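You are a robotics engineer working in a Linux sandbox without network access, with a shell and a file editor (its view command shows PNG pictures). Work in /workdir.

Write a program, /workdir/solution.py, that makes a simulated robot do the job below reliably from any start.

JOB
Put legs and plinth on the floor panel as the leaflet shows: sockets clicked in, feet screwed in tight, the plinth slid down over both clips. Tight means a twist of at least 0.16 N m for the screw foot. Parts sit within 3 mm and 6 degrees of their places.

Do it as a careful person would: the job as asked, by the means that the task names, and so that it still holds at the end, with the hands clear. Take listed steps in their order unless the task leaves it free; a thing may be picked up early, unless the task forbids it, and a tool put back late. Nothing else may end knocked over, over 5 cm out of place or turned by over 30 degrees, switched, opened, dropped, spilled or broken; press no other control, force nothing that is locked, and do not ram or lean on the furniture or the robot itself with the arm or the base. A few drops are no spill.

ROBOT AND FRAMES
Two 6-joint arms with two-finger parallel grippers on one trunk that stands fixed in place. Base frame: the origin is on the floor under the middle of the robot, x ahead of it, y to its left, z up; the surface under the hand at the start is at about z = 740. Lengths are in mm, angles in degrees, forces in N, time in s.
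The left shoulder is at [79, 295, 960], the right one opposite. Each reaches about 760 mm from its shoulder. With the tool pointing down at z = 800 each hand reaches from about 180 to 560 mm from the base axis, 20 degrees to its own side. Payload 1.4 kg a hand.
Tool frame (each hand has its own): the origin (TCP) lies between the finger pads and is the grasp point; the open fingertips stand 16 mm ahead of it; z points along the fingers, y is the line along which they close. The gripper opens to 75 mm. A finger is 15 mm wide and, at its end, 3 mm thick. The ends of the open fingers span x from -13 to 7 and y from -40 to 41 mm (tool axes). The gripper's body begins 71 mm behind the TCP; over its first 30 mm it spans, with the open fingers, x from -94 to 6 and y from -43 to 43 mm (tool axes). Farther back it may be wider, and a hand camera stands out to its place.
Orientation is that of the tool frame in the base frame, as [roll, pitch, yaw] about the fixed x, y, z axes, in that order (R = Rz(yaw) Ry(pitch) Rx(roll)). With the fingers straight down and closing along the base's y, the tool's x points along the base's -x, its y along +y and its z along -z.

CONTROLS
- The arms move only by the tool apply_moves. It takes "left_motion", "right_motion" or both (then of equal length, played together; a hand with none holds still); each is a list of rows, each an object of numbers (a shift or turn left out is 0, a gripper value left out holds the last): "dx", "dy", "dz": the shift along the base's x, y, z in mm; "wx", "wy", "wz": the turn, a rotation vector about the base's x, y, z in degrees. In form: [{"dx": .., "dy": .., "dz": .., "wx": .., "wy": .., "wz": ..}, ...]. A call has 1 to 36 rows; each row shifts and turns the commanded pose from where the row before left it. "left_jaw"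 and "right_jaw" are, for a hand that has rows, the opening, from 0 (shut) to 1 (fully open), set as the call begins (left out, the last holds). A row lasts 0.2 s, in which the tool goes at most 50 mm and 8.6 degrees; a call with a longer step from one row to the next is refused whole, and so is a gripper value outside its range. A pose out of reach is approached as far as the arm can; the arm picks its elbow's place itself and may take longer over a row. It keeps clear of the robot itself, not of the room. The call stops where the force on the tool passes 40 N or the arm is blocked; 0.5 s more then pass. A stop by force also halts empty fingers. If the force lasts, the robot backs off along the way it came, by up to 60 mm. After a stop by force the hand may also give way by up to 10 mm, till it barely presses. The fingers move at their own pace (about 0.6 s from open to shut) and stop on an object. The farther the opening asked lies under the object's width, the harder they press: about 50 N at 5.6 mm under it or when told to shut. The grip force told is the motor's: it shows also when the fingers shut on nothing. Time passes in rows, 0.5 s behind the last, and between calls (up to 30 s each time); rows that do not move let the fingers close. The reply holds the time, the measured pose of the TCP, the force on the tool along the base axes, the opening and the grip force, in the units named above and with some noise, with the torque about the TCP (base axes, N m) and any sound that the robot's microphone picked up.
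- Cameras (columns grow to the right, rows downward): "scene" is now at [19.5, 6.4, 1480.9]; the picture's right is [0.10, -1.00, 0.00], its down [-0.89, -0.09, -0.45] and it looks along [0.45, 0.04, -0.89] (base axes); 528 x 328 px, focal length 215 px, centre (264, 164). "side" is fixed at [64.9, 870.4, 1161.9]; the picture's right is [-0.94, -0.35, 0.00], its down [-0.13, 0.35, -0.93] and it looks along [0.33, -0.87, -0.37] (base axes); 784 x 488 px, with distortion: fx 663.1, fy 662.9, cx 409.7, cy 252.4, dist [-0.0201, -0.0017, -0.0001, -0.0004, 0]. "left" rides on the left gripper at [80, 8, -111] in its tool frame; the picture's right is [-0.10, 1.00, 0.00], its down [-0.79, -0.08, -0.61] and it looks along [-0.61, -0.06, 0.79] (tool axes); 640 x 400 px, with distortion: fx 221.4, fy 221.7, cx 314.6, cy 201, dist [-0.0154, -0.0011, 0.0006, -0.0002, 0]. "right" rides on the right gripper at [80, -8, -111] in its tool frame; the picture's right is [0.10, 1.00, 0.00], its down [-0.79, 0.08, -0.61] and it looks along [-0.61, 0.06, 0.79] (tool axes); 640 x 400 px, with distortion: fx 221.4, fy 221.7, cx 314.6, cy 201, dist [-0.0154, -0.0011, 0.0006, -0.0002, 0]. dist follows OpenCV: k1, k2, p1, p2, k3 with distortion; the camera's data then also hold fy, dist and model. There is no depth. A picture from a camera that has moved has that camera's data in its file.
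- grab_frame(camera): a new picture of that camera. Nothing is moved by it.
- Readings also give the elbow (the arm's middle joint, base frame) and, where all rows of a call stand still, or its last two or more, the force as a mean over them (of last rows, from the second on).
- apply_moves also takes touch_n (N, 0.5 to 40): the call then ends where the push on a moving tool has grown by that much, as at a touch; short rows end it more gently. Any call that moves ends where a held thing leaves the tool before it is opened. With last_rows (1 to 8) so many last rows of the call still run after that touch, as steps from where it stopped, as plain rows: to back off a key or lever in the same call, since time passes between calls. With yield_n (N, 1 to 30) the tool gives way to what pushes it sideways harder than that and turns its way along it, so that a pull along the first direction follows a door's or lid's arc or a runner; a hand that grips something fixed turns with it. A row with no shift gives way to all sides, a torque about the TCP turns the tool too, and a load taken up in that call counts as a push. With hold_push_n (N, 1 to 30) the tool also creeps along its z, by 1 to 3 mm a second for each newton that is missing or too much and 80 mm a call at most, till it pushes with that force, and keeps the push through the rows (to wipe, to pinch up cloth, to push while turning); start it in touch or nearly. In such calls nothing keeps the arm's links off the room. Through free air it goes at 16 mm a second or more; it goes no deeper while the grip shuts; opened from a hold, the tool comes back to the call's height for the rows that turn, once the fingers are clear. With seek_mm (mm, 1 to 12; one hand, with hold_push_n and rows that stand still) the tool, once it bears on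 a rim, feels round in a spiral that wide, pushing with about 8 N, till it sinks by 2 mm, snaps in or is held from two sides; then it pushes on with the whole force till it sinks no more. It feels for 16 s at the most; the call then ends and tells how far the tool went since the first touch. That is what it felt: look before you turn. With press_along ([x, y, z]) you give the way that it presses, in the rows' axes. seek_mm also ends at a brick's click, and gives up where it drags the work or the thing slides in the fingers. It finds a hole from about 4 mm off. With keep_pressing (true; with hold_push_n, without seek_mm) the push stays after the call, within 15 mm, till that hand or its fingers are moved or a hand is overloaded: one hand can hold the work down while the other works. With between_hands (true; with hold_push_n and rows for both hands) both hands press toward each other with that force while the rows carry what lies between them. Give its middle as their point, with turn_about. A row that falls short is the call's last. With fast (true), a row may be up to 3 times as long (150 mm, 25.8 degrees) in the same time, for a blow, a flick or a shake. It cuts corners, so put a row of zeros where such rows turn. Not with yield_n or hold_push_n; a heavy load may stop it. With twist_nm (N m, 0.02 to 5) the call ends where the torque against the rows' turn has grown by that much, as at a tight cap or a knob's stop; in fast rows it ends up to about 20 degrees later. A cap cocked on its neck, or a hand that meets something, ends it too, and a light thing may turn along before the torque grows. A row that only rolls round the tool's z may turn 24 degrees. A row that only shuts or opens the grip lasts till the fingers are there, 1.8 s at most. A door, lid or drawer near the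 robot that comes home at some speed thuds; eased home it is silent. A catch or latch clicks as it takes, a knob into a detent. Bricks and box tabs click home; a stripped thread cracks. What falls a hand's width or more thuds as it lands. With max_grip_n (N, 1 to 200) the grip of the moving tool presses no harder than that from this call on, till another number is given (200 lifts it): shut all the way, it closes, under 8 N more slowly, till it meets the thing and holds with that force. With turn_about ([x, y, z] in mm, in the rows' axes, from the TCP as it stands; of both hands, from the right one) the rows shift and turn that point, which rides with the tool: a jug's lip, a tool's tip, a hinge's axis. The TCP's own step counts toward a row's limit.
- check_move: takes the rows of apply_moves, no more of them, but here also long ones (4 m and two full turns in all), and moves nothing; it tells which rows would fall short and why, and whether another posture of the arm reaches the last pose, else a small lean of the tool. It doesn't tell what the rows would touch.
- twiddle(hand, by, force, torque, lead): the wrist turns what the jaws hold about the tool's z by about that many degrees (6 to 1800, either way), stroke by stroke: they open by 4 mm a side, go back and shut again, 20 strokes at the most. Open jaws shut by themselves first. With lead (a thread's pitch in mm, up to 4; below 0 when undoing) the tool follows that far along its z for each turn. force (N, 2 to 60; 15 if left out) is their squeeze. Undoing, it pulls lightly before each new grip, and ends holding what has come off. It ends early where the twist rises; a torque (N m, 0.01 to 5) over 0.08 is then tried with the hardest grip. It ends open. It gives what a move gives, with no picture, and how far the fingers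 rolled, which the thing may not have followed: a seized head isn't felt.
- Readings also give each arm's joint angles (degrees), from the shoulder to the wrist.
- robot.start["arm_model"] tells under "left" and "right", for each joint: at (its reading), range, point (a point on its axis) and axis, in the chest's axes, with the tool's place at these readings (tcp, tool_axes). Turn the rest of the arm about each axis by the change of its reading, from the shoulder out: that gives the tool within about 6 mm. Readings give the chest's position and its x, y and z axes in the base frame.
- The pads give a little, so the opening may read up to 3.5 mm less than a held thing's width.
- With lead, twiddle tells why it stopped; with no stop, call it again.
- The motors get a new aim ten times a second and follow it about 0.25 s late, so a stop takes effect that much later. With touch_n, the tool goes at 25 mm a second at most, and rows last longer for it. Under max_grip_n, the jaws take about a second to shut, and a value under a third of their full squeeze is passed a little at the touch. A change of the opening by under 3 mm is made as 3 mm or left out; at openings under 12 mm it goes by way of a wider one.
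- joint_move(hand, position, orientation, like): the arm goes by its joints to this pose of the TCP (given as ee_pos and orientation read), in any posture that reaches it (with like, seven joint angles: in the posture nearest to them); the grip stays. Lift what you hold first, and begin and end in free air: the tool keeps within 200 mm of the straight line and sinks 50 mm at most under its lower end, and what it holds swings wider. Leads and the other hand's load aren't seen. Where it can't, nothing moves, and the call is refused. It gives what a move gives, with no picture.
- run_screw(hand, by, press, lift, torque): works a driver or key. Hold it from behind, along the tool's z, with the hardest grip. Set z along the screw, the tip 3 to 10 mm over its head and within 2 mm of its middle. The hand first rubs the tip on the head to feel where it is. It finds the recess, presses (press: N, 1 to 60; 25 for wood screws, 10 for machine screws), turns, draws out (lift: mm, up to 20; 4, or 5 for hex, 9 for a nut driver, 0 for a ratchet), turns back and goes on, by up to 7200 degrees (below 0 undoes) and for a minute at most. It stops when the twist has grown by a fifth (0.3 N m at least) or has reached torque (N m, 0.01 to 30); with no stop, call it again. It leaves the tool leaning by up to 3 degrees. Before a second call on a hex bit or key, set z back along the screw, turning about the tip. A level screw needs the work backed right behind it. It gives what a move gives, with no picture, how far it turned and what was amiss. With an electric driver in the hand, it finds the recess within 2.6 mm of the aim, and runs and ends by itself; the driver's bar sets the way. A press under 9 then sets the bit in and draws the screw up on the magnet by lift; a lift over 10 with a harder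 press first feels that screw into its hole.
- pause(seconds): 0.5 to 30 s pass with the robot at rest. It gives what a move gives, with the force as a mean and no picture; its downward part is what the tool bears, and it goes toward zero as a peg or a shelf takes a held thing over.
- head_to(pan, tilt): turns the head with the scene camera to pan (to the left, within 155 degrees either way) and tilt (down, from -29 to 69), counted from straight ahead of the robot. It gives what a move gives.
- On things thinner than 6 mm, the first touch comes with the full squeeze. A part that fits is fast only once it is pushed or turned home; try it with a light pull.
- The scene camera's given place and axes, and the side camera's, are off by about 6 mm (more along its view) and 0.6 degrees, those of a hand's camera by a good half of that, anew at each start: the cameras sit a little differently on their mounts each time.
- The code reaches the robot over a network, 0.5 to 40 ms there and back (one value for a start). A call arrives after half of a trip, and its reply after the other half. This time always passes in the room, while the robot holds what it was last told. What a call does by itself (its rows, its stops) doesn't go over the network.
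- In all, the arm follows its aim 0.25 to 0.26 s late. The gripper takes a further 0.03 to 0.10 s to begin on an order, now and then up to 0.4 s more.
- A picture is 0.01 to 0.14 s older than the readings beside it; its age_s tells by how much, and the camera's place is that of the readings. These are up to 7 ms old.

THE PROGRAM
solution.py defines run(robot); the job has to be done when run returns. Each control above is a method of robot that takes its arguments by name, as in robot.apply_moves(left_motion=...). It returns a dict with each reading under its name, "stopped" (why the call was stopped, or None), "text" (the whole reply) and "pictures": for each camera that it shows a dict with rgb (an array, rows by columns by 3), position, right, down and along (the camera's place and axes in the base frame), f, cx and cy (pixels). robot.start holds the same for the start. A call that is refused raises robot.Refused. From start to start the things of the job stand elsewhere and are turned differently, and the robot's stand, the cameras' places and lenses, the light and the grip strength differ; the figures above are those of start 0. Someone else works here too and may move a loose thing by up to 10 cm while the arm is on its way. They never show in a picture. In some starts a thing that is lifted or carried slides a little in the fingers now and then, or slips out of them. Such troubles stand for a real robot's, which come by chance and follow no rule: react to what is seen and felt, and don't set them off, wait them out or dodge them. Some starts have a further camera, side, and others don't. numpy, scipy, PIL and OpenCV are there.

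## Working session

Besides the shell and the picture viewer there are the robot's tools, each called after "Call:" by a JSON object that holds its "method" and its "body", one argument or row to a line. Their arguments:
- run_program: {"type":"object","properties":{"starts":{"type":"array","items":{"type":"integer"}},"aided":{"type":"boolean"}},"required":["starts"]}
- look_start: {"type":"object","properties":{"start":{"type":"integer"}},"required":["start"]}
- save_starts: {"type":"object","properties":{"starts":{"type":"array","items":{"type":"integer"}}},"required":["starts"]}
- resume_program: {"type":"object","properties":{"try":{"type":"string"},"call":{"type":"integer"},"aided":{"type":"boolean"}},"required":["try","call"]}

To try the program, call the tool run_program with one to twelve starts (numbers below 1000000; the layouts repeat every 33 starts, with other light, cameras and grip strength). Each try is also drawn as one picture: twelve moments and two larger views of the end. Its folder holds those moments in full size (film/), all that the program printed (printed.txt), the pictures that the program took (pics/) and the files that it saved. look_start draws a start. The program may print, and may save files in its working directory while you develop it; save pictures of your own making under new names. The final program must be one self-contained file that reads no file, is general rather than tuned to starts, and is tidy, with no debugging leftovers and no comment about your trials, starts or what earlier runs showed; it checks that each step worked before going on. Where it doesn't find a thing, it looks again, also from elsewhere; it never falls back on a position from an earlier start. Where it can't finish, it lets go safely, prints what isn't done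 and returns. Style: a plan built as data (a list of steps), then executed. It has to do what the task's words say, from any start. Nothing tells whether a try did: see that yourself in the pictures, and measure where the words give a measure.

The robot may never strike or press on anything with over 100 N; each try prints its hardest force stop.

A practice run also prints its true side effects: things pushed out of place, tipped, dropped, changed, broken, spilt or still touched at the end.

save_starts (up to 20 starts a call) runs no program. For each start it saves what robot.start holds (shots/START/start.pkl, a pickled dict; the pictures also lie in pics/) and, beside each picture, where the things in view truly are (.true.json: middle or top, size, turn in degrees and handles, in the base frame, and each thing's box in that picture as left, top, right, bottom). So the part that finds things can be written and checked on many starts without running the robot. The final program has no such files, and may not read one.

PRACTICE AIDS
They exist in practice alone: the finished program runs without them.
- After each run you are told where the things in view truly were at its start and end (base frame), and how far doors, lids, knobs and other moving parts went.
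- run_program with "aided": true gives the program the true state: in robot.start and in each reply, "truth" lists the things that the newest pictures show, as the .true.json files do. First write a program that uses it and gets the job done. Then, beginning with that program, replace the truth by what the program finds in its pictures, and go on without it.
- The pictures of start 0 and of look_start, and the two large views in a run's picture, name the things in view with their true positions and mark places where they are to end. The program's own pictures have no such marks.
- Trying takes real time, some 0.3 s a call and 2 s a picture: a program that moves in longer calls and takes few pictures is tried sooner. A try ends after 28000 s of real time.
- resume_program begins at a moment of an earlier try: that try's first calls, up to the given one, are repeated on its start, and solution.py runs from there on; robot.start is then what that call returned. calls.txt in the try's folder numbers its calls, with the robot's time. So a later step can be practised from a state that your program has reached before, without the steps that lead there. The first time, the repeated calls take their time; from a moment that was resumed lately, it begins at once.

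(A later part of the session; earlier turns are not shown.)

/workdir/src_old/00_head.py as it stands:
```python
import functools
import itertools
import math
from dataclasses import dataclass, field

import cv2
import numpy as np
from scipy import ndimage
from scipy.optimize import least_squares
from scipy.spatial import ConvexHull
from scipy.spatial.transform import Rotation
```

```bash
cd /workdir && cat src/00_head.py src/10_geometry.py src/20_parts.py src/25_kinematics.py
```

```text
import contextlib
import functools
import itertools
import math
from collections.abc import Callable
from dataclasses import dataclass

import cv2
import numpy as np
from scipy import ndimage
from scipy.optimize import least_squares
from scipy.spatial import ConvexHull
from scipy.spatial.transform import Rotation
# ---------------------------------------------------------------- geometry

UP = np.array([0.0, 0.0, 1.0])


def turn(vector):
    """Rotation matrix of a rotation vector in degrees."""
    return cv2.Rodrigues(np.radians(np.array(vector, float)))[0]


def turn_of(matrix):
    """Rotation vector, in degrees, of a rotation matrix or a pose."""
    return np.degrees(Rotation.from_matrix(matrix[:3, :3]).as_rotvec())


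def pose(place=(0, 0, 0), rotation=(0, 0, 0)):
    """4x4 pose from a place and a rotation matrix or vector."""
    result = np.eye(4)
    result[:3, :3] = turn(rotation) if np.ndim(rotation) == 1 else rotation
    result[:3, 3] = place
    return result


def yawed(degrees):
    return pose(rotation=(0, 0, degrees))


def inverse(p):
    return np.linalg.inv(p)


def carry(p, points):
    """Points of the frame p (or of each of many frames), in the frame that p is given in."""
    origin = p[:3, 3] if p.ndim == 2 else p[..., None, :3, 3]
    return np.asarray(points, float) @ np.swapaxes(p[..., :3, :3], -1, -2) + origin


def nudged(p, step):
    """p shifted by step[:3] and turned about its origin by step[3:], in world axes (also for many steps)."""
    step = np.asarray(step, float)
    result = np.broadcast_to(p, (*step.shape[:-1], 4, 4)).copy()
    result[..., :3, :3] = Rotation.from_rotvec(step[..., 3:], True).as_matrix() @ p[..., :3, :3]
    result[..., :3, 3] += step[..., :3]
    return result


def shifted(p, shift):
    result = p.copy()
    result[..., :3, 3] += shift
    return result


def raised(p, height):
    return shifted(p, UP * height)


def step_to(a, b):
    """The step with which nudged() takes a to b."""
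    return np.r_[b[:3, 3] - a[:3, 3], turn_of(b[:3, :3] @ a[:3, :3].T)]


def unit(vectors):
    return vectors / (np.linalg.norm(vectors, axis=-1, keepdims=True) + 1e-12)


def heading(vector):
    return math.degrees(math.atan2(vector[1], vector[0]))


def tilt_of(p):
    return math.degrees(math.acos(np.clip(p[2, 2], -1, 1)))


def wrapped(angle, period=360):
    return (angle + period / 2) % period - period / 2


def ring(radius, z, sides=40, phase=0.0):
    angles = np.radians(phase) + np.arange(sides) * 2 * np.pi / sides
    return np.c_[radius * np.cos(angles), radius * np.sin(angles), np.full(sides, z)]


def prism(radius, low, high, sides=40, phase=0.0):
    return np.r_[ring(radius, low, sides, phase), ring(radius, high, sides, phase)]


def box(xs, ys, zs):
    return np.array(list(itertools.product(xs, ys, zs)), float)


class Shape:
    """A union of convex solids, with the rims of its holes and points along all its edges."""

    def __init__(self, solids, rims=(), spacing=2.5):
        self.solids, self.rims, self.planes, lines = solids, rims, [], []
        for vertices in solids:
            hull = ConvexHull(vertices)
            self.planes.append(np.unique(hull.equations.round(6), axis=0))
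            for face, others in enumerate(hull.neighbors):
                for corner, other in enumerate(others):
                    first, second = hull.equations[[face, other], :3]
                    if face < other and first @ second < 0.9999:
                        ends = vertices[np.delete(hull.simplices[face], corner)]
                        lines.append((*ends, first, second, first @ second > 0.95))
        for loop, normal in rims:
            lines += [(a, b, normal, normal, False) for a, b in zip(loop, np.roll(loop, 1, 0))]
        rows = []
        for a, b, first, second, smooth in lines:
            length = np.linalg.norm(b - a)
            count = math.ceil(length / spacing)
            rows += [np.r_[a + (b - a) * (k + 0.5) / count, (b - a) / length, first, second,
                           smooth, length / count] for k in range(count)]
        rows = np.array(rows)
        self.points, self.tangents, self.first, self.second = np.split(rows[:, :12], 4, axis=1)
        self.smooth, self.lengths = rows[:, 12] > 0, rows[:, 13]
        self.corners = np.concatenate(solids)
        self.radius = np.linalg.norm(self.corners, axis=1).max()

    def hides(self, points, eye, margin):
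        """Which points the shape, grown by margin, hides from the eye (all in its own frame)."""
        hidden = np.zeros(len(points), bool)
        for planes in self.planes:
            near = points @ planes[:, :3].T + planes[:, 3] - margin
            slope = near - (planes[:, :3] @ eye + planes[:, 3] - margin) + 1e-9
            crossing = near / slope
            enter = np.where(slope > 0, crossing, 0).max(1)
            leave = np.where(slope < 0, crossing, 1).min(1)
            hidden |= np.maximum(enter, 0) < np.minimum(leave, 1)
        return hidden

    def distance(self, points):
        """Roughly how far the points (in its own frame) lie outside of the shape."""
        return np.min([(points @ p[:, :3].T + p[:, 3]).max(-1) for p in self.planes], axis=0)

    def edges_from(self, eye):
        """Indices of the edge points that can be seen from the eye."""
        sight = eye - self.points
        first, second = (sight * self.first).sum(1) > 0, (sight * self.second).sum(1) > 0
        chosen = np.flatnonzero(np.where(self.smooth, first ^ second, first | second))
        return chosen[~self.hides(self.points[chosen], eye, -0.15)]


def surface_points(vertices, spacing):
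    """Points on the faces of a convex solid, about that far apart."""
    hull, points = ConvexHull(vertices), []
    for a, b, c in vertices[hull.simplices]:
        count = math.ceil(2 * max(np.linalg.norm([b - a, c - a, c - b], axis=1)) / spacing)
        points += [a + (i * (b - a) + j * (c - a)) / count for i in range(count + 1) for j in range(count + 1 - i)]
    points = np.r_[vertices[hull.vertices], points]
    return points[np.unique((points / spacing).round(), axis=0, return_index=True)[1]]
# ---------------------------------------------------------------- the parts
# Each part's frame has its z axis up as the part is to end, and its origin on the face that seats.

TABLE_Z, TRAY_Z, PANEL_Z = 740.0, 749.5, 758.0
LEG_PLACES = ((-105, 80), (105, 80), (-105, -100), (105, -100))  # the first two: plinth side (+y)
PEG_OFFSETS = (-25, 25)
PEG_LENGTH, PLATE, BOSS_TOP = 10, 4, 25.3
HEX_LENGTH, TUBE_LENGTH = 18.5, 90
CLIP_HEIGHT, TAB_END = 14, 37
FOOT_HEIGHT, DISC = 42, 12
BOARD = 16

HOLES = np.array([(x, y + offset, 0) for x, y in LEG_PLACES for offset in PEG_OFFSETS], float)
PANEL = Shape([box((-149, 149), (-150, 150), (-18, 0))], [(ring(5, 0, 16) + hole, UP) for hole in HOLES], 5)
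SOCKET = Shape(
    [box((-26.5, 26.5), (-34.5, 34.5), (0.1, PLATE - 0.1)), prism(20.8, PLATE - 0.1, BOSS_TOP),
     *(prism(4.5, -PEG_LENGTH, 0, 24) + (0, y, 0) for y in PEG_OFFSETS)],
    [(ring(16.7, BOSS_TOP, 6, 30), UP)])
TUBE = Shape([prism(15, 0, HEX_LENGTH, 6, 30), prism(16.5, HEX_LENGTH, TUBE_LENGTH)], [(ring(12.3, TUBE_LENGTH), UP)])
CLIP_RING = Shape([prism(21, 0, CLIP_HEIGHT)])
CLIP_TAB = Shape([box((-3.5, 3.5), (21, TAB_END - 3), (3, 11)),
                  box((-10, 10), (TAB_END - 3, TAB_END), (0, CLIP_HEIGHT))])
CLIP = Shape([*CLIP_RING.solids, *CLIP_TAB.solids], [(ring(16.8, CLIP_HEIGHT), UP), (ring(16.8, 0), -UP)])
FOOT = Shape([prism(27, FOOT_HEIGHT - DISC, FOOT_HEIGHT), np.r_[ring(9, 0), prism(11.7, 2.7, FOOT_HEIGHT - DISC)]])
PLINTH = Shape(
    [box((-149, 149), (0, BOARD), (0, 100)),
     *(box((x + side * 4.7, x + side * 14.7), (-9, 0), (21, 51)) for x in (-105, 105) for side in (-1, 1))], spacing=5)


@dataclass(eq=False)
class Kind:
    """A sort of part."""

    name: str
    shape: Shape
    count: int
    colour: str
    period: float  # it is the same again after this turn about its z axis
    rests: tuple  # (share, least, greatest) tilt of its z axis as it may lie about
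    stands: tuple  # turns from upright in which it can be set down
    seat: float  # height of its origin over the panel when it has been put in
    entry: float  # height over the seat at which it first meets what takes it
    weight: float = 0.3

    @property
    def middle(self):
        return (self.shape.corners.min(0) + self.shape.corners.max(0)) / 2

    @property
    def round(self):
        return self.period <= 60

    def in_line(self, step):
        """Whether a part that is this step away from its seat can be inside of what takes it."""
        play = 4.5 if self in (SOCKETS, PLINTHS) else 7
        return np.hypot(*step[:2]) < play and np.hypot(*step[3:5]) < play + 1


UPRIGHT = (0, 0, 0)
SOCKETS = Kind("socket", SOCKET, 4, "dark", 180, ((4, 0, 4), (5, 8, 48), (1, 60, 110), (1, 176, 180)),
               ((0, 24, 0), (0, -24, 0)), 0, PEG_LENGTH)
TUBES = Kind("tube", TUBE, 4, "grey", 60, ((2, 0, 3), (4, 88, 92), (2, 10, 170), (1, 177, 180)),
             (UPRIGHT, (90, 0, 0), (0, 90, 0)), 6, 20)
CLIPS = Kind("clip", CLIP, 2, "orange", 360, ((1, 0, 3), (2, 3, 28)), (UPRIGHT,), 26, 70)
FEET = Kind("foot", FOOT, 4, "dark", 20, ((2, 0, 3), (2, 55, 70), (1, 177, 180)),
            (UPRIGHT, (62, 0, 0), (0, 62, 0)), 80, 16)
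PLINTHS = Kind("plinth", PLINTH, 1, "blue", 360, ((3, 0, 2), (3, 88, 92), (1, 5, 85)), (UPRIGHT,), 0, 27, weight=3.0)
KINDS = (SOCKETS, TUBES, CLIPS, FEET, PLINTHS)
THREAD_LENGTH, THREAD_TURN = 12, 1440


@dataclass(eq=False)
class Part:
    kind: Kind
    place: np.ndarray


@dataclass(eq=False)
class Slot:
    """A part's place on the panel. fast: the part in it has been clicked or screwed home; turned: by how far."""

    name: str
    kind: Kind
    spot: tuple
    part: Part = None
    fast: bool = False
    turned: float = 0
    doubts: int = 0

    @property
    def done(self):
        return self.part is not None and (self.fast or self.kind is not FEET)

    def poses(self, panel):
        """The ways that a part can sit in it."""
        sunk = THREAD_LENGTH * self.turned / THREAD_TURN
        return [panel @ pose((*self.spot, self.kind.seat - sunk), (0, 0, yaw)) for yaw in range(0, 360, self.kind.period)]

    def nearest(self, panel, place):
        return min(self.poses(panel), key=lambda seat: abs(step_to(seat, place)[5]))

    def has_entered(self, panel, place):
        """Whether a part at that place has found its way in, though it may not be home."""
        step = step_to(self.nearest(panel, place), place)
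        return step[2] < self.kind.entry - 2.5 and self.kind.in_line(step)

    def holds(self, seat, place, leeway=1.0):
        """Whether a part at that place is home."""
        limits = np.array([3, 3, 3, 4, 4, 180 if self.kind.round else 3 if self.kind is CLIPS else 4])
        step = step_to(seat, place)
        step[2] = max(step[2], step[2] / 2)
        return bool((np.abs(step) < leeway * limits).all())


@functools.cache
def panel_with(slots):
    """The panel and the parts in these slots as one shape."""
    things = [(PANEL, pose()), *((slot.kind.shape, slot.poses(pose())[0]) for slot in slots)]
    return Shape([carry(place, solid) for shape, place in things for solid in shape.solids],
                 [(carry(place, loop), normal) for shape, place in things for loop, normal in shape.rims], 4)
# ---------------------------------------------------------------- the arms' build

JOINT_LOW = np.array([-148, -88, 18, -88, 2, -118.0])
JOINT_HIGH = np.array([173, 118, 175, 88, 178, 118.0])
UPPER_ARM, FOREARM, WRIST_LINK = 264, (245, 60), 74
STIFFNESS = np.array([80, 80, 80, 10, 10, 10.0])  # N m per radian
WRIST_IN_TOOL = np.array([-44, 0, -166.25])
DOWN = pose(rotation=(0, 180, 0))

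FINGER_TIP = np.r_[box((-4, 6), (0, 3), (16,)), box((-25, 6), (0, 8), (-10,))]
FINGER = np.r_[box((-4, 6), (0, 3), (16,)), box((-46, 6), (0, 19), (-35,)), box((-50, 6), (0, 26), (-50, -62))]
FINGER_BACK = np.r_[box((-46,), (0, 19), (-35,)), box((-94, -46), (0, 26), (-50, -66))]
PALM = box((-94, 8), (-45, 45), (-105, -68))
WRIST = box((-84, -4), (-40, 40), (-140, -105))
CAMERA_STALK = box((0, 97), (-24, 24), (-135, -94))


def pointing(yaw=0.0, pitch=0.0, roll=0.0):
    """Turn of a tool that points down, then leans sideways by roll and toward its yaw by pitch."""
    return yawed(yaw) @ pose(rotation=(0, -pitch, 0)) @ pose(rotation=(roll, 0, 0)) @ DOWN


def both_fingers(points, opening):
    one = points + (0, opening / 2, 0)
    return [one, one * (1, -1, 1)]


@functools.cache
def hand_shape(opening):
    return Shape([*both_fingers(FINGER, opening), *both_fingers(FINGER_BACK, opening), PALM, WRIST], spacing=50)


def link_poses(side, joints):
    """For joint readings (n x 6): the tool's poses, and the places of shoulder, elbow and both wrist joints."""
    q = np.atleast_2d(joints)
    azimuth = np.radians(-side * q[:, 0])
    outward = np.c_[np.cos(azimuth), np.sin(azimuth), np.zeros(len(q))]

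    def link(out, up, lean):
        cos, sin = np.cos(np.radians(lean))[:, None], np.sin(np.radians(lean))[:, None]
        return outward * (out * cos + up * sin) + UP * (up * cos - out * sin)

    lean = q[:, 1:4].sum(1) - 180
    shoulder = (60, 300 * side, 960) + 20 * outward
    elbow = shoulder + link(0, UPPER_ARM, q[:, 1])
    knuckle = elbow + link(*FOREARM, q[:, 1] + q[:, 2] - 90)
    wrist = knuckle + link(0, -WRIST_LINK, lean)
    angles = np.c_[-side * q[:, 0], lean, side * (q[:, 4] - 90)]
    axes = Rotation.from_euler("ZYX", angles, True) * Rotation.from_rotvec(np.outer(side * q[:, 5], UP), True)
    tool = np.tile(np.eye(4), (len(q), 1, 1))
    tool[:, :3, :3] = axes.as_matrix() @ DOWN[:3, :3]
    tool[:, :3, 3] = wrist - tool[:, :3, :3] @ WRIST_IN_TOOL
    return tool, np.stack([shoulder, elbow, knuckle, wrist], 1)


def read_pose(side, joints):
    """The tool's pose as the robot reckons it from the joint readings."""
    tool = link_poses(side, joints)[0]
    return tool if np.ndim(joints) == 2 else tool[0]


def read_joints(side, tool):
    """The inverse of read_pose. Out of reach, the elbow's angle comes out under its limit."""
    x, y, z = np.moveaxis(tool[..., :3, 3] + tool[..., :3, :3] @ WRIST_IN_TOOL - (60, 300 * side, 960), -1, 0)
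    azimuth = np.arctan2(y, x)
    axes = tool[..., :3, :3] @ DOWN[:3, :3]
    cos, sin = np.cos(azimuth)[..., None], np.sin(azimuth)[..., None]
    out, across = cos * axes[..., 0, :] + sin * axes[..., 1, :], cos * axes[..., 1, :] - sin * axes[..., 0, :]
    lean = np.arctan2(out[..., 2], axes[..., 2, 2])
    roll, spin = np.arcsin(np.clip(-across[..., 2], -1, 1)), np.arctan2(across[..., 0], across[..., 1])
    x, z = np.hypot(x, y) - 20 + WRIST_LINK * np.sin(lean), z + WRIST_LINK * np.cos(lean)
    span, forearm = np.hypot(x, z), np.hypot(*FOREARM)

    def corner(a, b, opposite):
        return np.arccos(np.clip((a ** 2 + b ** 2 - opposite ** 2) / (2 * a * b), -1, 1))

    shoulder = np.pi / 2 - np.arctan2(z, x) - corner(span, UPPER_ARM, forearm)
    elbow = np.pi - corner(UPPER_ARM, forearm, span) + math.atan2(FOREARM[1], FOREARM[0])
    elbow -= np.maximum(span - UPPER_ARM - forearm, 0) / 100
    return np.degrees(np.stack([-side * azimuth, shoulder, elbow, lean + np.pi - shoulder - elbow,
                                np.pi / 2 + side * roll, side * spin], -1))


def joint_room(joints):
    """Degrees left to the nearest joint limit."""
    return np.minimum(joints - JOINT_LOW, JOINT_HIGH - joints).min(-1)


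class Build:
    """One arm as it truly is. Its errors: joint zeros (6), the camera's place and turn (6),
    the base's lean and place (5), and how much more than usual four joints give under weight."""

    SPREAD = np.array([1, 1, 1, 3, 3, 3, 4, 4, 4, 0.5, 0.5, 0.5, 1, 1, 10, 10, 10, 0.03, 0.06, 0.2, 0.2])
    USUAL_GIVE = np.array([0.05, 0.12, 0.33, 0.25])

    def __init__(self, side, stated_mount, errors=np.zeros(len(SPREAD))):
        self.side, self.stated_mount, self.errors = side, stated_mount, errors
        self.mount = nudged(stated_mount, errors[6:12])
        foot = np.array([60, 300 * side, 900.0])
        self.stand = pose(foot + errors[14:17], (*errors[12:14], 0)) @ pose(-foot)

    def with_errors(self, errors):
        return Build(self.side, self.stated_mount, errors)

    def offsets(self, joints):
        """What the joints' true angles have over their readings."""
        _, shoulder, elbow, pitch, roll, _ = np.radians(np.moveaxis(joints, -1, 0))
        lean = shoulder + elbow + pitch
        at_wrist = np.sin(lean) * (0.97 + 0.63 * np.sin(roll))
        at_elbow = at_wrist + 5.1 * np.sin(shoulder + elbow - 0.24)
        torques = np.stack([at_elbow + 8.5 * np.sin(shoulder), at_elbow, at_wrist,
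                            -0.63 * np.cos(roll) * np.cos(lean)], -1)
        result = np.zeros_like(joints) + self.errors[:6]
        result[..., 1:5] += torques * (self.USUAL_GIVE + self.errors[17:]) + 0.12 * np.tanh(torques / 0.08)
        return result

    def tool(self, joints):
        return self.stand @ read_pose(self.side, joints + self.offsets(joints))

    def camera(self, joints):
        return self.tool(joints) @ self.mount

    def joints(self, tool):
        true = read_joints(self.side, inverse(self.stand) @ tool)
        return true - self.offsets(true - self.offsets(true - self.errors[:6]))

    def links(self, joints):
        tool, places = link_poses(self.side, joints + self.offsets(joints))
        return self.stand @ tool, carry(self.stand, places)

    def strain(self, joints, point, force, torque=(0, 0, 0)):
        """By how much the joints' aims must lead for the tool to exert a force (at a point) and a torque."""
        tool = self.tool(joints)
        moment = np.cross(point - tool[:3, 3], force) / 1000 + torque
        steps = np.array([step_to(tool, moved) for moved in self.tool(joints + 0.1 * np.eye(6))]) / 0.1
        return np.degrees((np.degrees(steps[:, :3]) @ force / 1000 + steps[:, 3:] @ moment) / STIFFNESS)
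```

```bash
cd /workdir && cat src/40_arm.py src/45_room.py
```

```text
# ---------------------------------------------------------------- moving an arm

FULL_OPENING = 75.0
ROW_KEYS = ("dx", "dy", "dz", "wx", "wy", "wz")


class Setback(Exception):
    """Something didn't go as planned; another look and another go may mend it."""


class Flaw(Setback):
    """A part is seen to sit wrongly; all else is as it was."""


class Stopped(Setback):
    """The robot ended a move early."""


def rows_needed(a, b, mm, degrees):
    step = step_to(a, b)
    return max(1, math.ceil(np.linalg.norm(step[:3]) / mm), math.ceil(np.linalg.norm(step[3:]) / degrees))


def between(a, b, count):
    """Poses on the straight way from a (left out) to b."""
    return nudged(a, np.outer(np.arange(1, count + 1) / count, step_to(a, b)))


def eased(start, path):
    """The path with a gentle start and end, and a moment at rest."""
    path = np.r_[[start], path]
    count = len(path) - 1
    times = [0.3, *np.arange(0.9, count - 0.9), count - 0.55, count - 0.15, count, count]
    return np.array([np.interp(times, range(count + 1), column) for column in path.T]).T


class Arm:
    """One arm. joints is where it has got to, aim where it was last told to go."""

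    def __init__(self, robot, name, side):
        self.robot, self.name, self.side, self.sounds = robot, name, side, []
        self.note(robot.start)
        stated_camera = View(robot.start["pictures"][name]).stated
        self.build = Build(side, inverse(read_pose(side, self.joints)) @ stated_camera)
        self.aim, self.astray = self.joints, False  # astray: since a stop, the aim is only roughly known
        self.white = None  # the panel's colour in its camera

    def note(self, reply):
        def value(key):
            return np.array(reply[f"{self.name}_{key}"], float)

        axes = Rotation.from_euler("xyz", value("orientation"), True).as_matrix()
        self.joints = read_joints(self.side, pose(value("ee_pos"), axes))
        self.opening, self.force, self.torque = float(value("opening")), value("force"), value("torque")
        self.sounds += [reply["heard"]] if reply.get("heard") else []
        self.reply = reply

    @property
    def tool(self):
        return self.build.tool(self.joints)

    @property
    def aimed(self):
        return self.build.tool(self.aim)

    def distance_to(self, tool):
        return np.linalg.norm(tool[:3, 3] - self.tool[:3, 3])

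    def play(self, path, opening=None, **options):
        """Send the aim through a list of joint readings, one to a row."""
        if joint_room(np.array(path)).min() < -12:
            raise Setback(f"the {self.name} arm can't reach that far")
        if opening is not None:
            options[f"{self.name}_jaw"] = float(np.clip(opening / FULL_OPENING, 0, 1))
        for first in range(0, len(path), 36):
            piece = np.clip(path[first:first + 36], JOINT_LOW - 0.5, JOINT_HIGH + 0.5)
            poses = read_pose(self.side, np.r_[[self.aim], piece])
            rows = []
            for a, b in zip(poses, poses[1:]):
                count = rows_needed(a, b, *np.multiply((48, 8.3), 3 if options.get("fast") else 1))
                rows += [dict(zip(ROW_KEYS, (step_to(a, b) / count).round(4).tolist()))] * count
            for start in range(0, len(rows), 36):
                self.note(self.robot.apply_moves(**{f"{self.name}_motion": rows[start:start + 36]}, **options))
                if self.reply["stopped"] or "out of reach" in self.reply["text"]:
                    self.aim, self.astray = self.joints, True
                    raise Stopped(f"the {self.name} arm was stopped: {self.reply['stopped'] or 'out of reach'}")
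            self.aim = piece[-1]

    def renew_aim(self):
        """In free air, give the robot the aim as a pose, not as a step."""
        tool = read_pose(self.side, self.aim)
        angles = Rotation.from_matrix(tool[:3, :3]).as_euler("xyz", True)
        with contextlib.suppress(self.robot.Refused):
            self.note(self.robot.joint_move(hand=self.name, position=tool[:3, 3].tolist(), orientation=angles.tolist(),
                                            like=np.insert(self.aim, 2, 0).tolist()))
            self.astray = bool(self.reply["stopped"])

    def straight(self, goal, mm=25, degrees=6):
        """The path on which the aim goes straight to a tool pose."""
        return self.build.joints(between(self.aimed, goal, rows_needed(self.aimed, goal, mm, degrees)))

    def line(self, goal, mm=25, degrees=6, **options):
        self.play(eased(self.aim, self.straight(goal, mm, degrees)), **options)

    def settle(self, goal, tolerance=1.0, tries=3):
        """In free air, take out what sag and friction have left between the tool and its goal."""
        for _ in range(tries):
            if np.linalg.norm(step_to(self.tool, goal) * (1, 1, 0.5, 1, 1, 1)) < tolerance:
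                break
            self.play([self.aim + self.build.joints(goal) - self.joints])

    def relax(self):
        """Take all push off the tool."""
        self.play(np.linspace(self.aim, self.joints, 2 + int(np.abs(self.aim - self.joints).max() / 2.5))[1:])
        self.play([self.joints])

    def set_fingers(self, opening, **options):
        self.play([self.aim], opening, **options)

    def look(self):
        view = View(self.robot.grab_frame(camera=self.name)["pictures"][self.name])
        view.joints = read_joints(self.side, view.stated @ inverse(self.build.stated_mount))
        view.arm, view.opening = self, self.opening
        self.joints = view.joints
        return self.place_camera(view)

    def place_camera(self, view):
        view.camera = self.build.camera(view.joints)
        view.tool = self.build.tool(view.joints)
        view.covers = [(hand_shape(round(view.opening)), view.tool)]
        return view
# ---------------------------------------------------------------- keeping clear

FAR = 40.0
BASE_PLATE = Shape([box((-200, 160), (-445, 445), (600, 882))], spacing=500)
LEAFLET = Shape([np.r_[box((-12, 200), (-227, 227), (0,)), box((153, 200), (-227, 227), (270,))]], spacing=500)
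TRAY_CLUTTER_Z = 766.0


@functools.cache
def hand_points(opening):
    """Points on the fingertips, and on the rest of the hand."""
    tips = np.concatenate(both_fingers(surface_points(FINGER_TIP, 7), opening))
    finger = np.r_[surface_points(FINGER, 14), surface_points(FINGER_BACK, 16)]
    rest = [*both_fingers(finger[finger[:, 2] < -12], opening),
            surface_points(PALM, 26), surface_points(CAMERA_STALK, 22)]
    return tips, np.concatenate(rest)


def gaps(points, obstacles):
    """For each cloud of points (n x m x 3), how near it comes to the obstacles."""
    flat = points.reshape(-1, 3)
    least = np.full(len(flat), FAR * 2)
    for shape, place in obstacles:
        corners = carry(place, shape.corners)
        near = np.arange(len(flat))
        for axis in (2, 0, 1):
            values = flat[near, axis]
            near = near[(values > corners[:, axis].min() - FAR * 2) & (values < corners[:, axis].max() + FAR * 2)]
        for first in range(0, len(near), 5000):
            some = near[first:first + 5000]
            least[some] = np.minimum(least[some], shape.distance(carry(inverse(place), flat[some])))
    return least.reshape(points.shape[:-1]).min(-1)


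def clearance(arm, joints, opening, obstacles):
    """How far the fingertips, and how far hand and forearm, keep from table and obstacles."""
    tools, places = arm.build.links(joints)
    _, elbow, knuckle, wrist = places.swapaxes(0, 1)
    tips, rest = (carry(tools, points) for points in hand_points(round(opening)))
    links = np.stack([wrist, wrist + 45 * tools[:, :3, 2], knuckle, (2 * knuckle + elbow) / 3], 1)
    tip_gap = np.minimum(gaps(tips, obstacles), tips[..., 2].min(1) - TABLE_Z + 2)
    over_tray = rest[..., 2].min(1) - TRAY_Z
    rest_gap = np.minimum(gaps(rest, obstacles), np.maximum(over_tray - 8.5, over_tray / 3))
    link_gap = np.minimum(gaps(links, obstacles), links[..., 2].min(1) - TRAY_CLUTTER_Z) - 42
    return np.minimum(tip_gap, FAR), np.minimum(np.minimum(rest_gap, link_gap), FAR - 5)


def lifted(arm, joints, level):
    """Joints that bring the tool up to a level: straight up while it reaches, then by the shoulder."""
    tool = arm.build.tool(joints)
    rise = max(0.0, level - tool[2, 3])
    for share in (1, 0.75, 0.5, 0.25, 0):
        result = arm.build.joints(raised(tool, rise * share))
        if joint_room(result) > 2:
            break
    lever = np.hypot(tool[0, 3] - 80, tool[1, 3] - 300 * arm.side)
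    return result - np.degrees(rise * (1 - share) / lever) * np.eye(6)[1]


def joint_path(arm, stops, mm=36, degrees=7):
    """Rows from one set of joint readings to the next, in none of which the tool goes farther than that."""
    path = []
    for a, b in zip(stops, stops[1:]):
        poses = arm.build.tool(np.linspace(a, b, 7))
        steps = np.array([step_to(p, q) for p, q in zip(poses, poses[1:])])
        count = 6 * (np.linalg.norm(steps.reshape(-1, 2, 3), axis=2) / (mm, degrees)).max()
        path += list(np.linspace(a, b, math.ceil(count) + 1)[1:])
    return np.array(path or [stops[-1]])


def route(arm, goal, obstacles, opening, load=None, margin=18):
    """A path of joint readings to the goal, as low as it can go clear of everything."""
    options = []
    for level in (0, 830, 860, 890, 920, 950, 980, 1020):
        stops = [arm.aim, lifted(arm, arm.aim, level), lifted(arm, goal, level), goal]
        path = np.r_[[arm.aim], joint_path(arm, stops, 14, 4)]
        room = np.minimum(*clearance(arm, path, opening, obstacles))
        if load is not None:
            points = carry(arm.build.tool(path), load)
            room = np.minimum(room, np.minimum(gaps(points, obstacles), points[..., 2].min(1) - TRAY_CLUTTER_Z))
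        places = arm.build.tool(path)[:, :3, 3]
        aside = np.linalg.norm(places[:, None, :2] - places[[0, -1], :2], axis=2)
        wanted = np.minimum(margin, (room[[0, -1]] - 2 + 0.3 * aside).min(1))
        options.append(((room - wanted).min(), level, stops))
        if options[-1][0] >= 0:
            break
    return eased(arm.aim, joint_path(arm, max(options)[2]))


def travel(arm, goal, obstacles, opening=FULL_OPENING):
    """Take an empty hand to the goal's joint readings."""
    arm.play(route(arm, goal, obstacles, max(opening, arm.opening)), opening)
    if arm.astray:
        arm.renew_aim()


def body_of(arm):
    """An arm as obstacles to the other."""
    tools, places = arm.build.links(arm.joints)
    cube = box(*[(-36, 36)] * 3)
    limbs = [np.r_[cube + a, cube + b] for a, b in itertools.pairwise([*places[0, 1:], carry(tools[0], (-44, 0, -120))])]
    return [(hand_shape(round(arm.opening)), tools[0]), (Shape([CAMERA_STALK], spacing=500), tools[0]),
            (Shape(limbs, spacing=500), pose())]


def viewpoints(arm, marks, obstacles, count, facing=UP, pool=0.25, seed=0, screens=()):
    """Postures from which the hand's camera sees marks on a face well. Of the best share, the most unlike."""
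    x, y, _ = marks.mean(0)
    low, high = (max(235, x - 300), y - 300, 890, -80, -20, -35), (max(300, x + 40), y + 300, 1000, 80, 45, 35)
    draws = np.random.default_rng(seed).uniform(low, high, (4000, 6))
    joints = arm.build.joints(np.array([shifted(pointing(*d[3:]), d[:3]) for d in draws if d[1] * arm.side > -100]))
    joints = joints[(joint_room(joints) > 6) & (joints[:, 1] > -28)]  # folded up further, it is in its own way
    joints = joints[np.minimum(*clearance(arm, joints, FULL_OPENING, obstacles)) >= 30]
    merits = []
    for tool in arm.build.tool(joints):
        camera = tool @ arm.build.mount
        local = carry(inverse(camera), marks)
        shown = (np.abs(local[:, :2]) < local[:, 2:] * (1.25, 0.8)).all(1)
        shown &= ~hand_shape(75).hides(carry(inverse(tool), marks), arm.build.mount[:3, 3], 3)
        for shape, place in screens:
            shown &= ~shape.hides(carry(inverse(place), marks), carry(inverse(place), camera[:3, 3]), 3)
        merits.append(shown @ ((camera[:3, 3] - marks) @ facing / np.linalg.norm(local, axis=1) ** 1.3))
    joints = joints[np.argsort(merits)[::-1][:max(10, int(len(joints) * pool))]]
    chosen = list(joints[:1])
    while 0 < len(chosen) < count:
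        chosen.append(joints[np.linalg.norm(joints[:, None] - chosen, axis=2).min(1).argmax()])
    ordered = [arm.aim]
    while chosen:
        ordered.append(chosen.pop(int(np.linalg.norm(chosen - ordered[-1], axis=1).argmin())))
    return ordered[1:]
```

```bash
cd /workdir && cat src/60_grasps.py src/65_bench.py
```

```text
# ---------------------------------------------------------------- choosing grasps

PICK_LIFT = 35
REGRASP_COST = 6.0


@dataclass(eq=False)
class Grasps:
    """Tool poses in a part's frame, the part's width between the fingers, and what speaks against each."""

    tools: np.ndarray
    widths: np.ndarray
    costs: np.ndarray


@dataclass
class Site:
    """A pose of a part, how far it has to be free to rise from there, and whether it is to be pressed there."""

    place: np.ndarray
    lift: float = PICK_LIFT
    pressed: bool = False


def opening_for(width):
    return min(FULL_OPENING, width + 20)


def grasps_at(point, width, ahead, yaws, pitches, cost=0.0, corner=0):
    """Grasps that have a point that far ahead of the TCP; leaning, they rise by the fingertip's corner."""
    return [(pose(point + UP * corner * abs(math.sin(math.radians(pitch)))) @ pointing(yaw, pitch) @ pose((0, 0, -ahead)),
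             width, cost + min(abs(pitch - 5), 75) / 30) for yaw in yaws for pitch in pitches]


def tab_cost(tool):
    """What speaks against a grasp on a clip's ring: a finger that would brush the tab, or a tab out of sight."""
    tips = np.concatenate([hand_points(opening)[0] for opening in (42, 52, 62)])
    if CLIP_TAB.distance(carry(tool, tips)).min() < 4:
        return np.inf
    eye = np.array([80.0, 0, -111])
    hidden = hand_shape(42).hides(carry(inverse(tool), CLIP_TAB.corners), eye, 1)
    hidden |= TUBE.hides(CLIP_TAB.corners + UP * 20, carry(tool, eye) + UP * 20, 1)
    return 2.5 * hidden.mean()


@functools.cache
def grasps_on(kind):
    leans, all_round = range(-30, 71, 5), range(0, 360, 15)
    if kind is SOCKETS:
        entries = grasps_at(UP * (PLATE + 3), 38, 16, range(30, 360, 60), leans, corner=6)
        entries += grasps_at(UP * 18, 38, 10, range(30, 360, 60), range(-90, 121, 10), cost=3)
    elif kind is TUBES:
        entries = grasps_at(UP * 66, 33, 6, all_round, range(-170, 181, 10))
        entries += grasps_at(UP * 36, 33, 6, all_round, range(-165, 181, 15), cost=1)
        entries += grasps_at(UP * 82, 33, 11, all_round, range(40, 71, 5), cost=3)
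        entries += grasps_at(UP * 26, 33, 11, all_round, range(110, 141, 5), cost=3)
    elif kind is CLIPS:
        leans = [*range(-30, 40, 5), *range(40, 53, 2), 55, 60, 65]
        entries = [(tool, width, cost + tab_cost(tool))
                   for tool, width, cost in grasps_at(UP * 3, 42, 16, range(0, 360, 10), leans, corner=5)]
        entries += grasps_at(np.array([0, 8, 3]), 58, 16, (0, 180), leans, cost=3, corner=5)
    elif kind is FEET:
        entries = grasps_at(UP * (FOOT_HEIGHT - DISC), 54, 16, all_round, leans, corner=5)
        entries += grasps_at(UP * (FOOT_HEIGHT - DISC / 2), 54, 8, all_round, range(-165, 181, 15), cost=3)
    else:
        entries = [entry for x in range(-60, 61, 20) for entry in
                   grasps_at(np.array([x, BOARD / 2, 80]), BOARD, 0, (0, 180), range(-40, 61, 5), cost=abs(x) / 12)]
        entries += [entry for x in (-105, 105) for yaw, sign in ((90, 1), (270, -1)) for entry in
                    grasps_at(np.array([x, -4.5, 36]), 29, 16, (yaw,), sign * np.arange(40, 91, 5), cost=4)]
    tools, widths, costs = map(np.array, zip(*entries))
    free = np.isfinite(costs)
    for width in np.unique(widths):
        for opening in (width + 7, opening_for(width)):
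            tips, rest = (gaps(carry(tools, points), [(kind.shape, pose())]) for points in hand_points(round(opening)))
            free &= (widths != width) | ((tips > 0) & (rest > 2))
    return Grasps(tools[free], widths[free], costs[free])


def hover_of(tools, lift):
    return raised(tools, lift) @ pose((0, 0, -30))


def approach_joints(arm, tools, lift):
    return [arm.build.joints(t) for t in (tools, raised(tools, lift), hover_of(tools, lift))]


def lag_under(arm, joints, point, force):
    """How far the tool trails its aim as it presses down on a point."""
    aim = joints + arm.build.strain(joints, point, -UP * force)
    return np.linalg.norm(arm.build.tool(aim)[:3, 3] - arm.build.tool(joints)[:3, 3]) + 4 * max(0, -joint_room(aim))


def reach_costs(arm, tools, site):
    """How awkward it is for the arm to come down to each of these tool poses (inf: it can't)."""
    costs = np.full(len(tools), np.inf)
    distance = np.hypot(tools[:, 0, 3] - 60, tools[:, 1, 3] - 300 * arm.side)
    some = (tools[:, 2, 2] < 0.1) & (np.abs(tools[:, 2, 1]) < 0.88) & (distance < 780)
    stages = approach_joints(arm, tools[some], site.lift)
    joints, room = stages[0], np.min([joint_room(joints) for joints in stages], axis=0)
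    awkward = ((joints[:, 4] - 90) / 60) ** 2 + (joints[:, 5] / 110) ** 2 + 12 / np.maximum(room, 1)
    awkward += np.maximum(50 - joints[:, 2], 0) / 15 + np.maximum(distance[some] - 430, 0) / 60
    for k in np.flatnonzero((room > 4) & site.pressed):
        awkward[k] += (lag_under(arm, joints[k], site.place[:3, 3], 30) / 95) ** 4
    costs[some] = np.where(room > 4, awkward, np.inf)
    return costs


def crowding(arm, tools, widths, lift, obstacles):
    """What the nearness of other things adds to the cost of each tool pose (inf: the hand would touch)."""
    costs = np.zeros(len(tools))
    for width in np.unique(widths):
        some = widths == width
        stages = approach_joints(arm, tools[some], lift)
        tips, rest = np.min([clearance(arm, stages[0], width, obstacles),
                             *(clearance(arm, joints, opening_for(width), obstacles) for joints in stages)], axis=0)
        costs[some] = np.where((tips > 0.5) & (rest > 1), 6 / np.maximum(tips + 2, 1) + 25 / np.maximum(rest, 1), np.inf)
    return costs


@dataclass
class Move:
    """The first hop of a part's way: who takes it how, and where to. last: that is where it is to end."""

    cost: float
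    arm: Arm
    grasp: np.ndarray
    width: float
    goal: np.ndarray
    last: bool
    scoop: "Scoop" = None


def cheapest_chain(costs, own, ends):
    """Hops (site, grasp, site) from site 0 to one of the sites 1 to ends, by a table of site and grasp costs."""
    reached, chains = np.r_[0, np.full(len(costs) - 1, np.inf)], [[]] * len(costs)
    best = np.inf, []
    for hop in range(3):
        leaving = reached[:, None] + costs
        origins = leaving.argmin(0)
        arriving = leaving.min(0) + own + REGRASP_COST * (hop > 0) + costs
        chains = [chains[origins[grasp]] + [(origins[grasp], grasp, site)] for site, grasp in enumerate(arriving.argmin(1))]
        reached = arriving.min(1)
        end = 1 + reached[1:ends + 1].argmin()
        if reached[end] < best[0]:
            best = reached[end], chains[end]
        reached[:ends + 1] = np.inf
    return best


def best_move(arms, grasps, sites, ends, obstacles, holder=None):
    """The sites are: where the part is, then so many ends, then where it may be set down between.

    holder: the arm that has the part in the last of the grasps already."""
    size, hope = len(grasps.costs), 1.5  # hope: the crowding that is assumed till it has been worked out
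    own = np.tile(grasps.costs, 2)
    costs = hope + np.array([np.concatenate([reach_costs(arm, site.place @ grasps.tools, site) for arm in arms])
                             for site in sites], np.float32)
    known = ~np.isfinite(costs)
    if holder:
        costs[0], known[0] = np.inf, True
        costs[0, (arms.index(holder) + 1) * size - 1] = 0
    for _ in range(400):
        total, chain = cheapest_chain(costs, own, ends)
        if not chain:
            return None
        if all(known[a, grasp] and known[b, grasp] for a, grasp, b in chain):
            _, grasp, site = chain[0]
            return Move(total, arms[grasp // size], grasps.tools[grasp % size], grasps.widths[grasp % size],
                        sites[site].place, site <= ends)
        for a, grasp, b in chain:
            first = grasp // size * size
            for site in (a, b):
                ranks = np.where(known[site], np.inf, costs[a] + costs[b] + own)[first:first + size]
                some = np.argsort(ranks)[:min(np.isfinite(ranks).sum(), 150 if site == 0 else 30)]
                costs[site, first + some] += crowding(arms[grasp // size], sites[site].place @ grasps.tools[some],
                                                      grasps.widths[some], sites[site].lift, obstacles) - hope
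                known[site, first + some] = True
    return None
# ---------------------------------------------------------------- knowing what is where

LOOKOUTS = ((470, 230, 930, 0, 25), (360, 230, 920, 0, 0), (260, 240, 930, 0, -12),
            (270, 450, 930, 10, -12), (370, 450, 920, 0, 0), (470, 430, 930, 0, 25))  # x, y, z, yaw, pitch
PARKING = (270, 430, 960, 20, 5)
RESTING_SPOTS = ((0, -10), (0, -85), (0, 55), (-85, -10), (85, -10))  # on the panel, between the legs
UNSEEN_THINGS = Shape([box((150, 900), (-700, 700), (700, 858))], spacing=900)
BUMP = Shape([box((-7, 7), (-7, 7), (-30, 0))], spacing=50)


def posture(arm, x, y, z, yaw, pitch):
    return arm.build.joints(shifted(pointing(yaw * arm.side, pitch), (x, y * arm.side, z)))


def leg_slots(kind, count=4):
    return [Slot(f"{kind.name} {k + 1}", kind, spot) for k, spot in enumerate(LEG_PLACES[:count])]


def centre_of(part):
    return carry(part.place, part.kind.middle)


def gap_from(kind, place, obstacles):
    return gaps(carry(place, kind.shape.points[::3])[None], obstacles)[0]


class Bench:
    """The two arms, and what is known of the panel and the parts."""

    def __init__(self, robot):
        self.robot = robot
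        self.arms = [Arm(robot, "left", 1), Arm(robot, "right", -1)]
        self.panel = self.leaflet = self.hold = None
        self.loose, self.bumps, self.setbacks = [], [], 0
        self.calibrated = self.surveyed = self.inspected = False
        self.plinth_slot = Slot("the plinth", PLINTHS, (0, LEG_PLACES[0][1] + TAB_END + 1.5))
        self.slots = [*leg_slots(SOCKETS), *leg_slots(TUBES), *leg_slots(CLIPS, 2), self.plinth_slot, *leg_slots(FEET)]

    def other(self, arm):
        return self.arms[arm is self.arms[0]]

    @property
    def parts(self):
        return self.loose + [slot.part for slot in self.slots if slot.part]

    def things(self, but=None):
        """Shapes and poses of the parts."""
        return [(part.kind.shape, part.place) for part in self.parts if part is not but]

    def obstacles(self, but=None, wary=False):
        """wary: things may stand where they aren't known to."""
        obstacles = [(BASE_PLATE, pose()), *self.bumps, *self.things(but)]
        if self.panel is not None:
            obstacles += [(PANEL, self.panel), (LEAFLET, self.leaflet)]
        return obstacles + [(UNSEEN_THINGS, pose())] * wary

    def missing(self):
        counts = {kind: kind.count - sum(part.kind is kind for part in self.parts) for kind in KINDS}
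        return {kind: count for kind, count in counts.items() if count}

    def entered_by(self, part):
        return [slot for slot in self.slots if slot.kind is part.kind and slot.has_entered(self.panel, part.place)]

    def in_the_way(self, slot):
        room = [(slot.kind.shape, slot.poses(self.panel)[0])]
        others = [part for part in self.loose if slot not in self.entered_by(part)]
        return [part for part in others if gap_from(part.kind, part.place, room) < 14]

    def unseat(self, slot):
        self.loose.append(slot.part)
        slot.part, slot.fast = None, False

    # -- moving empty hands

    def go(self, arm, joints, opening=FULL_OPENING, wary=False):
        travel(arm, joints, self.obstacles(wary=wary) + body_of(self.other(arm)), opening)

    def park(self, arm, wary=False):
        goal = posture(arm, *PARKING)
        if np.abs(arm.aim - goal).max() > 2:
            self.go(arm, goal, wary=wary)

    def watch(self, arm, marks, facing, screens=()):
        """Post a hand where its camera sees marks past the screens."""
        postures = viewpoints(arm, marks, self.obstacles() + body_of(self.other(arm)), 1, facing, screens=screens)
        if not postures:
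            raise Setback(f"there is no room for the {arm.name} hand's camera")
        self.go(arm, postures[0])

    def pictures(self, arm, postures):
        self.park(self.other(arm), wary=True)
        for joints in postures:
            with contextlib.suppress(Stopped):
                self.go(arm, joints, wary=True)
            yield arm.look()

    def pictures_of(self, arm, marks, count, pool):
        return self.pictures(arm, viewpoints(arm, marks, self.obstacles(wary=True), count, pool=pool, seed=self.setbacks))

    def lookout_pictures(self, arm):
        """Pictures of the table on the arm's side; after each setback, from somewhat other places."""
        spread = np.array([25, 45, 0, 20, 4]) * bool(self.setbacks)
        lookouts = LOOKOUTS + np.random.default_rng(self.setbacks).uniform(-spread, spread, (len(LOOKOUTS), 5))
        postures = [posture(arm, *lookout) for lookout in lookouts]
        return list(self.pictures(arm, [joints for joints in postures if joint_room(joints) > 1]))

    # -- the panel

    def calibrate(self):
        """Find the panel, and by it the errors of both arms. Gives the pictures that were taken."""
        for arm in self.arms:
            self.park(arm, wary=True)
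        for pan, tilt in ((0, 62), (12, 55), (-12, 68)):
            self.robot.head_to(pan=pan - 3 * self.setbacks, tilt=tilt - 2 * self.setbacks)
            view = View(self.robot.grab_frame(camera="scene")["pictures"]["scene"])
            panel = find_panel(view)
            leaflet = None if panel is None else find_leaflet(view, panel)
            if leaflet is not None:
                break
        if panel is None:
            raise Setback("the floor panel wasn't found")
        self.panel = panel
        self.leaflet = pose((panel[0, 3] + 280, panel[1, 3], TABLE_Z)) if leaflet is None else leaflet
        calibration, views = Calibration(self.arms, panel), []
        for arm in self.arms:
            sighted = 0
            for count in (8, 13):
                if sighted < 6:
                    for view in self.pictures_of(arm, carry(calibration.panel, PANEL_MARKS), count, 0.25):
                        sighted += bool(calibration.add(view))
                        views.append(view)
            if sighted < 6:
                raise Setback(f"the {arm.name} hand's camera didn't make out the floor panel")
            views += self.lookout_pictures(arm)
        self.panel = calibration.panel
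        for view in views:
            view.arm.place_camera(view)
        for arm in self.arms:
            arm.white = panel_white([view for view in views if view.arm is arm], self.panel)
        self.calibrated = True
        return views

    def move_panel(self, seen):
        panel = pose((*seen[:2, 3], PANEL_Z), (0, 0, heading(seen[:, 0])))
        for slot in self.slots:
            if slot.part:
                slot.part.place = panel @ inverse(self.panel) @ slot.part.place
        self.panel = panel

    def measure_panel(self, view, but=None):
        """The panel's pose as one picture has it: what is left of the arm's errors shifts it as it does all else there."""
        marks = tuple(slot for slot in self.slots if slot.kind in (SOCKETS, TUBES) and slot.part not in (None, but))
        others = [(part.kind.shape, part.place) for part in self.parts if all(slot.part is not part for slot in marks)]
        seen = see_panel(panel_with(marks), self.panel, [view], others)
        if seen is None:
            raise Setback("the floor panel isn't where it was")
        self.move_panel(seen)
        return seen

    # -- the parts

    def best_fit(self, part, guesses, views, slack, alikes):
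        """The best fit about the guesses; with alikes, also about what looks like the first."""
        kind, others = part.kind, self.things(part)

        def fitted(starts, tries):
            return [locate(kind.shape, start, views, doubt(slack, start), others, tries) for start in starts]

        fits = fitted(guesses[:1], 30)
        fits += fitted(guesses[1:] + (look_alikes(kind, fits[0].place, views, others) if alikes else []), 8)
        return likeliest(kind, fits, views, others, 0.2 if kind is PLINTHS else 0.03)

    def confirm(self, part, views, least=0.43, spread=1.0):
        """Refine a loose part's pose by pictures. Tells whether it is there."""
        kind, guesses, entered = part.kind, [part.place], self.entered_by(part)
        slack = (4, 4, 2.5, 1, 1, 2) if kind is PLINTHS else (4, 4, 2.5, 3, 3, 20 if kind is TUBES else 6)
        if entered:
            height = part.place[2, 3] - PANEL_Z - kind.seat
            heights = np.arange(-THREAD_LENGTH * (kind is FEET), max(height, 1), 6)
            guesses += [raised(part.place, other - height) for other in heights]
        fit = self.best_fit(part, guesses, views, spread * np.array(slack), kind is CLIPS or not entered)
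        colour = np.clip(contour_score(kind, fit.place[None], views, 2.5)[0], 0, 0.5)
        there = fit.support + 0.3 * colour > least and fit.seen > 15
        if there:
            part.place = fit.place
        return there

    def sits(self, slot, views, panel, leeway, unseen=False):
        """Whether the pictures show the slot's part in its place. unseen: the answer if it is hidden in them."""
        kind, seat = slot.kind, slot.nearest(panel, slot.part.place)
        slack = (2, 2, 2, 0.7, 0.7, 0.7) if kind is PLINTHS else (2.5, 2.5, 3.5, 2, 2, 4)
        fit = self.best_fit(slot.part, [seat], views, slack, kind is CLIPS)
        return unseen if fit.seen < 20 else fit.support > 0.33 / leeway and slot.holds(seat, fit.place, leeway)

    def check(self, slot, arm):
        """See that a part which has been let go sits as it should."""
        part = slot.part
        if slot.kind is CLIPS:
            tubes = [(TUBE, other.place) for other in self.parts if other.kind is TUBES]
            self.watch(arm, carry(part.place, CLIP_TAB.corners), UP, tubes)
        view = arm.look()
        leeway = 1 + 0.5 * (slot.kind is FEET) + slot.fast + 0.25 * slot.doubts
        if not self.sits(slot, [view], self.measure_panel(view, part), leeway, unseen=slot.fast):
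            slot.doubts += 1
            self.unseat(slot)
            raise (Flaw if self.confirm(part, [view]) else Setback)(f"{slot.name} doesn't sit as it should")
        part.place = slot.nearest(self.panel, part.place)

    def look_over_panel(self):
        """Find the panel again. Gives the pictures."""
        views = [view for arm in self.arms for view in self.pictures_of(arm, carry(self.panel, PANEL_MARKS), 3, 0.25)]
        seen = see_panel(PANEL, self.panel, views, self.things())
        if seen is None:
            seen = seek_panel(panel_with(tuple(slot for slot in self.slots if slot.part)), self.panel, views)
        if seen is None:
            raise Setback("the floor panel wasn't found again")
        self.move_panel(seen)
        return views

    def all_still_in(self, views):
        """Whether the uppermost parts on the panel sit as they should. Any that doesn't counts as loose again."""
        count = len(self.loose)
        for index, slot in reversed(list(enumerate(self.slots))):
            upper = [later for later in self.slots[index + 1:] if later.part and later.spot == slot.spot]
            hung = slot.kind is CLIPS and self.plinth_slot.part
            if slot.done and not upper and not self.sits(slot, views, self.panel, 6 if hung else 2, unseen=True):
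                for undone in (slot, self.plinth_slot) if hung else (slot,):
                    self.unseat(undone)
        return len(self.loose) == count

    def find_loose(self, views):
        """Find all parts that aren't in yet; what the pictures leave in doubt is looked at from nearer."""
        self.loose = [part for part in self.loose
                      if self.confirm(part, best_views(part.kind, views, centre_of(part), self.things(part)), 0.56)]
        visited = []
        for least, closer in ((0.97, True), (0.85, True), (0.7, False)):
            found = find_parts(self.missing(), views, self.panel, self.leaflet, self.things())
            self.loose += [part for merit, part in found if merit > least]
            for kind, count in self.missing().items() if closer else ():
                spots = [centre_of(part) for merit, part in found if part.kind is kind and merit <= least]
                spots += colour_peaks(kind.colour, views, self.leaflet)
                fresh = (spot for spot in spots if all(np.linalg.norm(spot - other) > 60 for other in visited)
                         and gaps(spot[None, None], [(LEAFLET, self.leaflet), *self.things()])[0] > 8)
                for spot in itertools.islice(fresh, count):
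                    visited.append(spot)
                    marks = spot + ring(120 if kind is PLINTHS else 40, 0, 8)
                    views = views + list(self.pictures_of(self.arms[int(spot[1] < 0)], marks, 2, 0.04))

    def survey(self):
        if self.calibrated:
            near = self.look_over_panel()
            views = near + [view for arm in self.arms[::-1] for view in self.lookout_pictures(arm)]
        else:
            views = near = self.calibrate()
        self.find_loose(views)
        if not self.all_still_in(near):
            self.find_loose(views)
        self.surveyed = True

    def inspect(self):
        self.surveyed = self.inspected = self.all_still_in(self.look_over_panel())

    # -- planning moves

    def resting_sites(self, part):
        """Where a part can be set down: on the panel, out of the way of all that is to go on it."""
        kind = part.kind
        others = self.things(part) + [(slot.kind.shape, slot.poses(self.panel)[0]) for slot in self.slots if not slot.part]
        turns = [turn(stand) for stand in kind.stands]
        spots = list(carry(self.panel, np.c_[RESTING_SPOTS, np.zeros(len(RESTING_SPOTS))]))
        if kind is TUBES and abs(tilt_of(part.place) - 90) < 20:
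            axis = part.place[:3, 2]
            turns = [*turns[:1], turn(unit(np.cross(UP, axis)) * (90 - tilt_of(part.place))) @ part.place[:3, :3]]
        if kind is PLINTHS:
            others = self.things(part)
            if abs(tilt_of(part.place) - 90) < 8 and lowest(kind, part.place) < TABLE_Z + 5:
                spots.append(np.r_[centre_of(part)[:2], TABLE_Z])
        sites = []
        for spot, axes, yaw in itertools.product(spots, turns, range(0, 360, 30)):
            axes = turn(UP * (yaw + heading(self.panel[:, 0]))) @ axes
            place = pose(spot - axes @ kind.middle, axes)
            place = raised(place, spot[2] - lowest(kind, place))
            overhang = np.abs(carry(inverse(self.panel) @ place, kind.shape.corners)[:, :2]).max() - 150
            if gap_from(kind, place, others) > 20 and (overhang < 15 or spot[2] == TABLE_Z):
                sites.append(Site(place))
        return sites

    def plan_move(self, part, ends, regrasp=True):
        """The first hop on a part's best way to one of the ends; with regrasp, also by way of rests."""
        grasps, hold = grasps_on(part.kind), self.hold
        chance = np.random.default_rng(self.setbacks).uniform(0, min(self.setbacks, 2), len(grasps.costs))
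        grasps = Grasps(grasps.tools, grasps.widths, grasps.costs + chance)
        if hold:
            held = inverse(hold.inside) @ pose((0, 0, -2.5))  # fingers that reach too far down may touch
            grasps = Grasps(np.r_[grasps.tools, [held]], np.r_[grasps.widths, hold.width], np.r_[grasps.costs, 0])
        sites = [Site(part.place), *ends, *(self.resting_sites(part) if regrasp else ())]
        return best_move(self.arms, grasps, sites, len(ends), self.obstacles(part), hold and hold.arm) if ends else None
```

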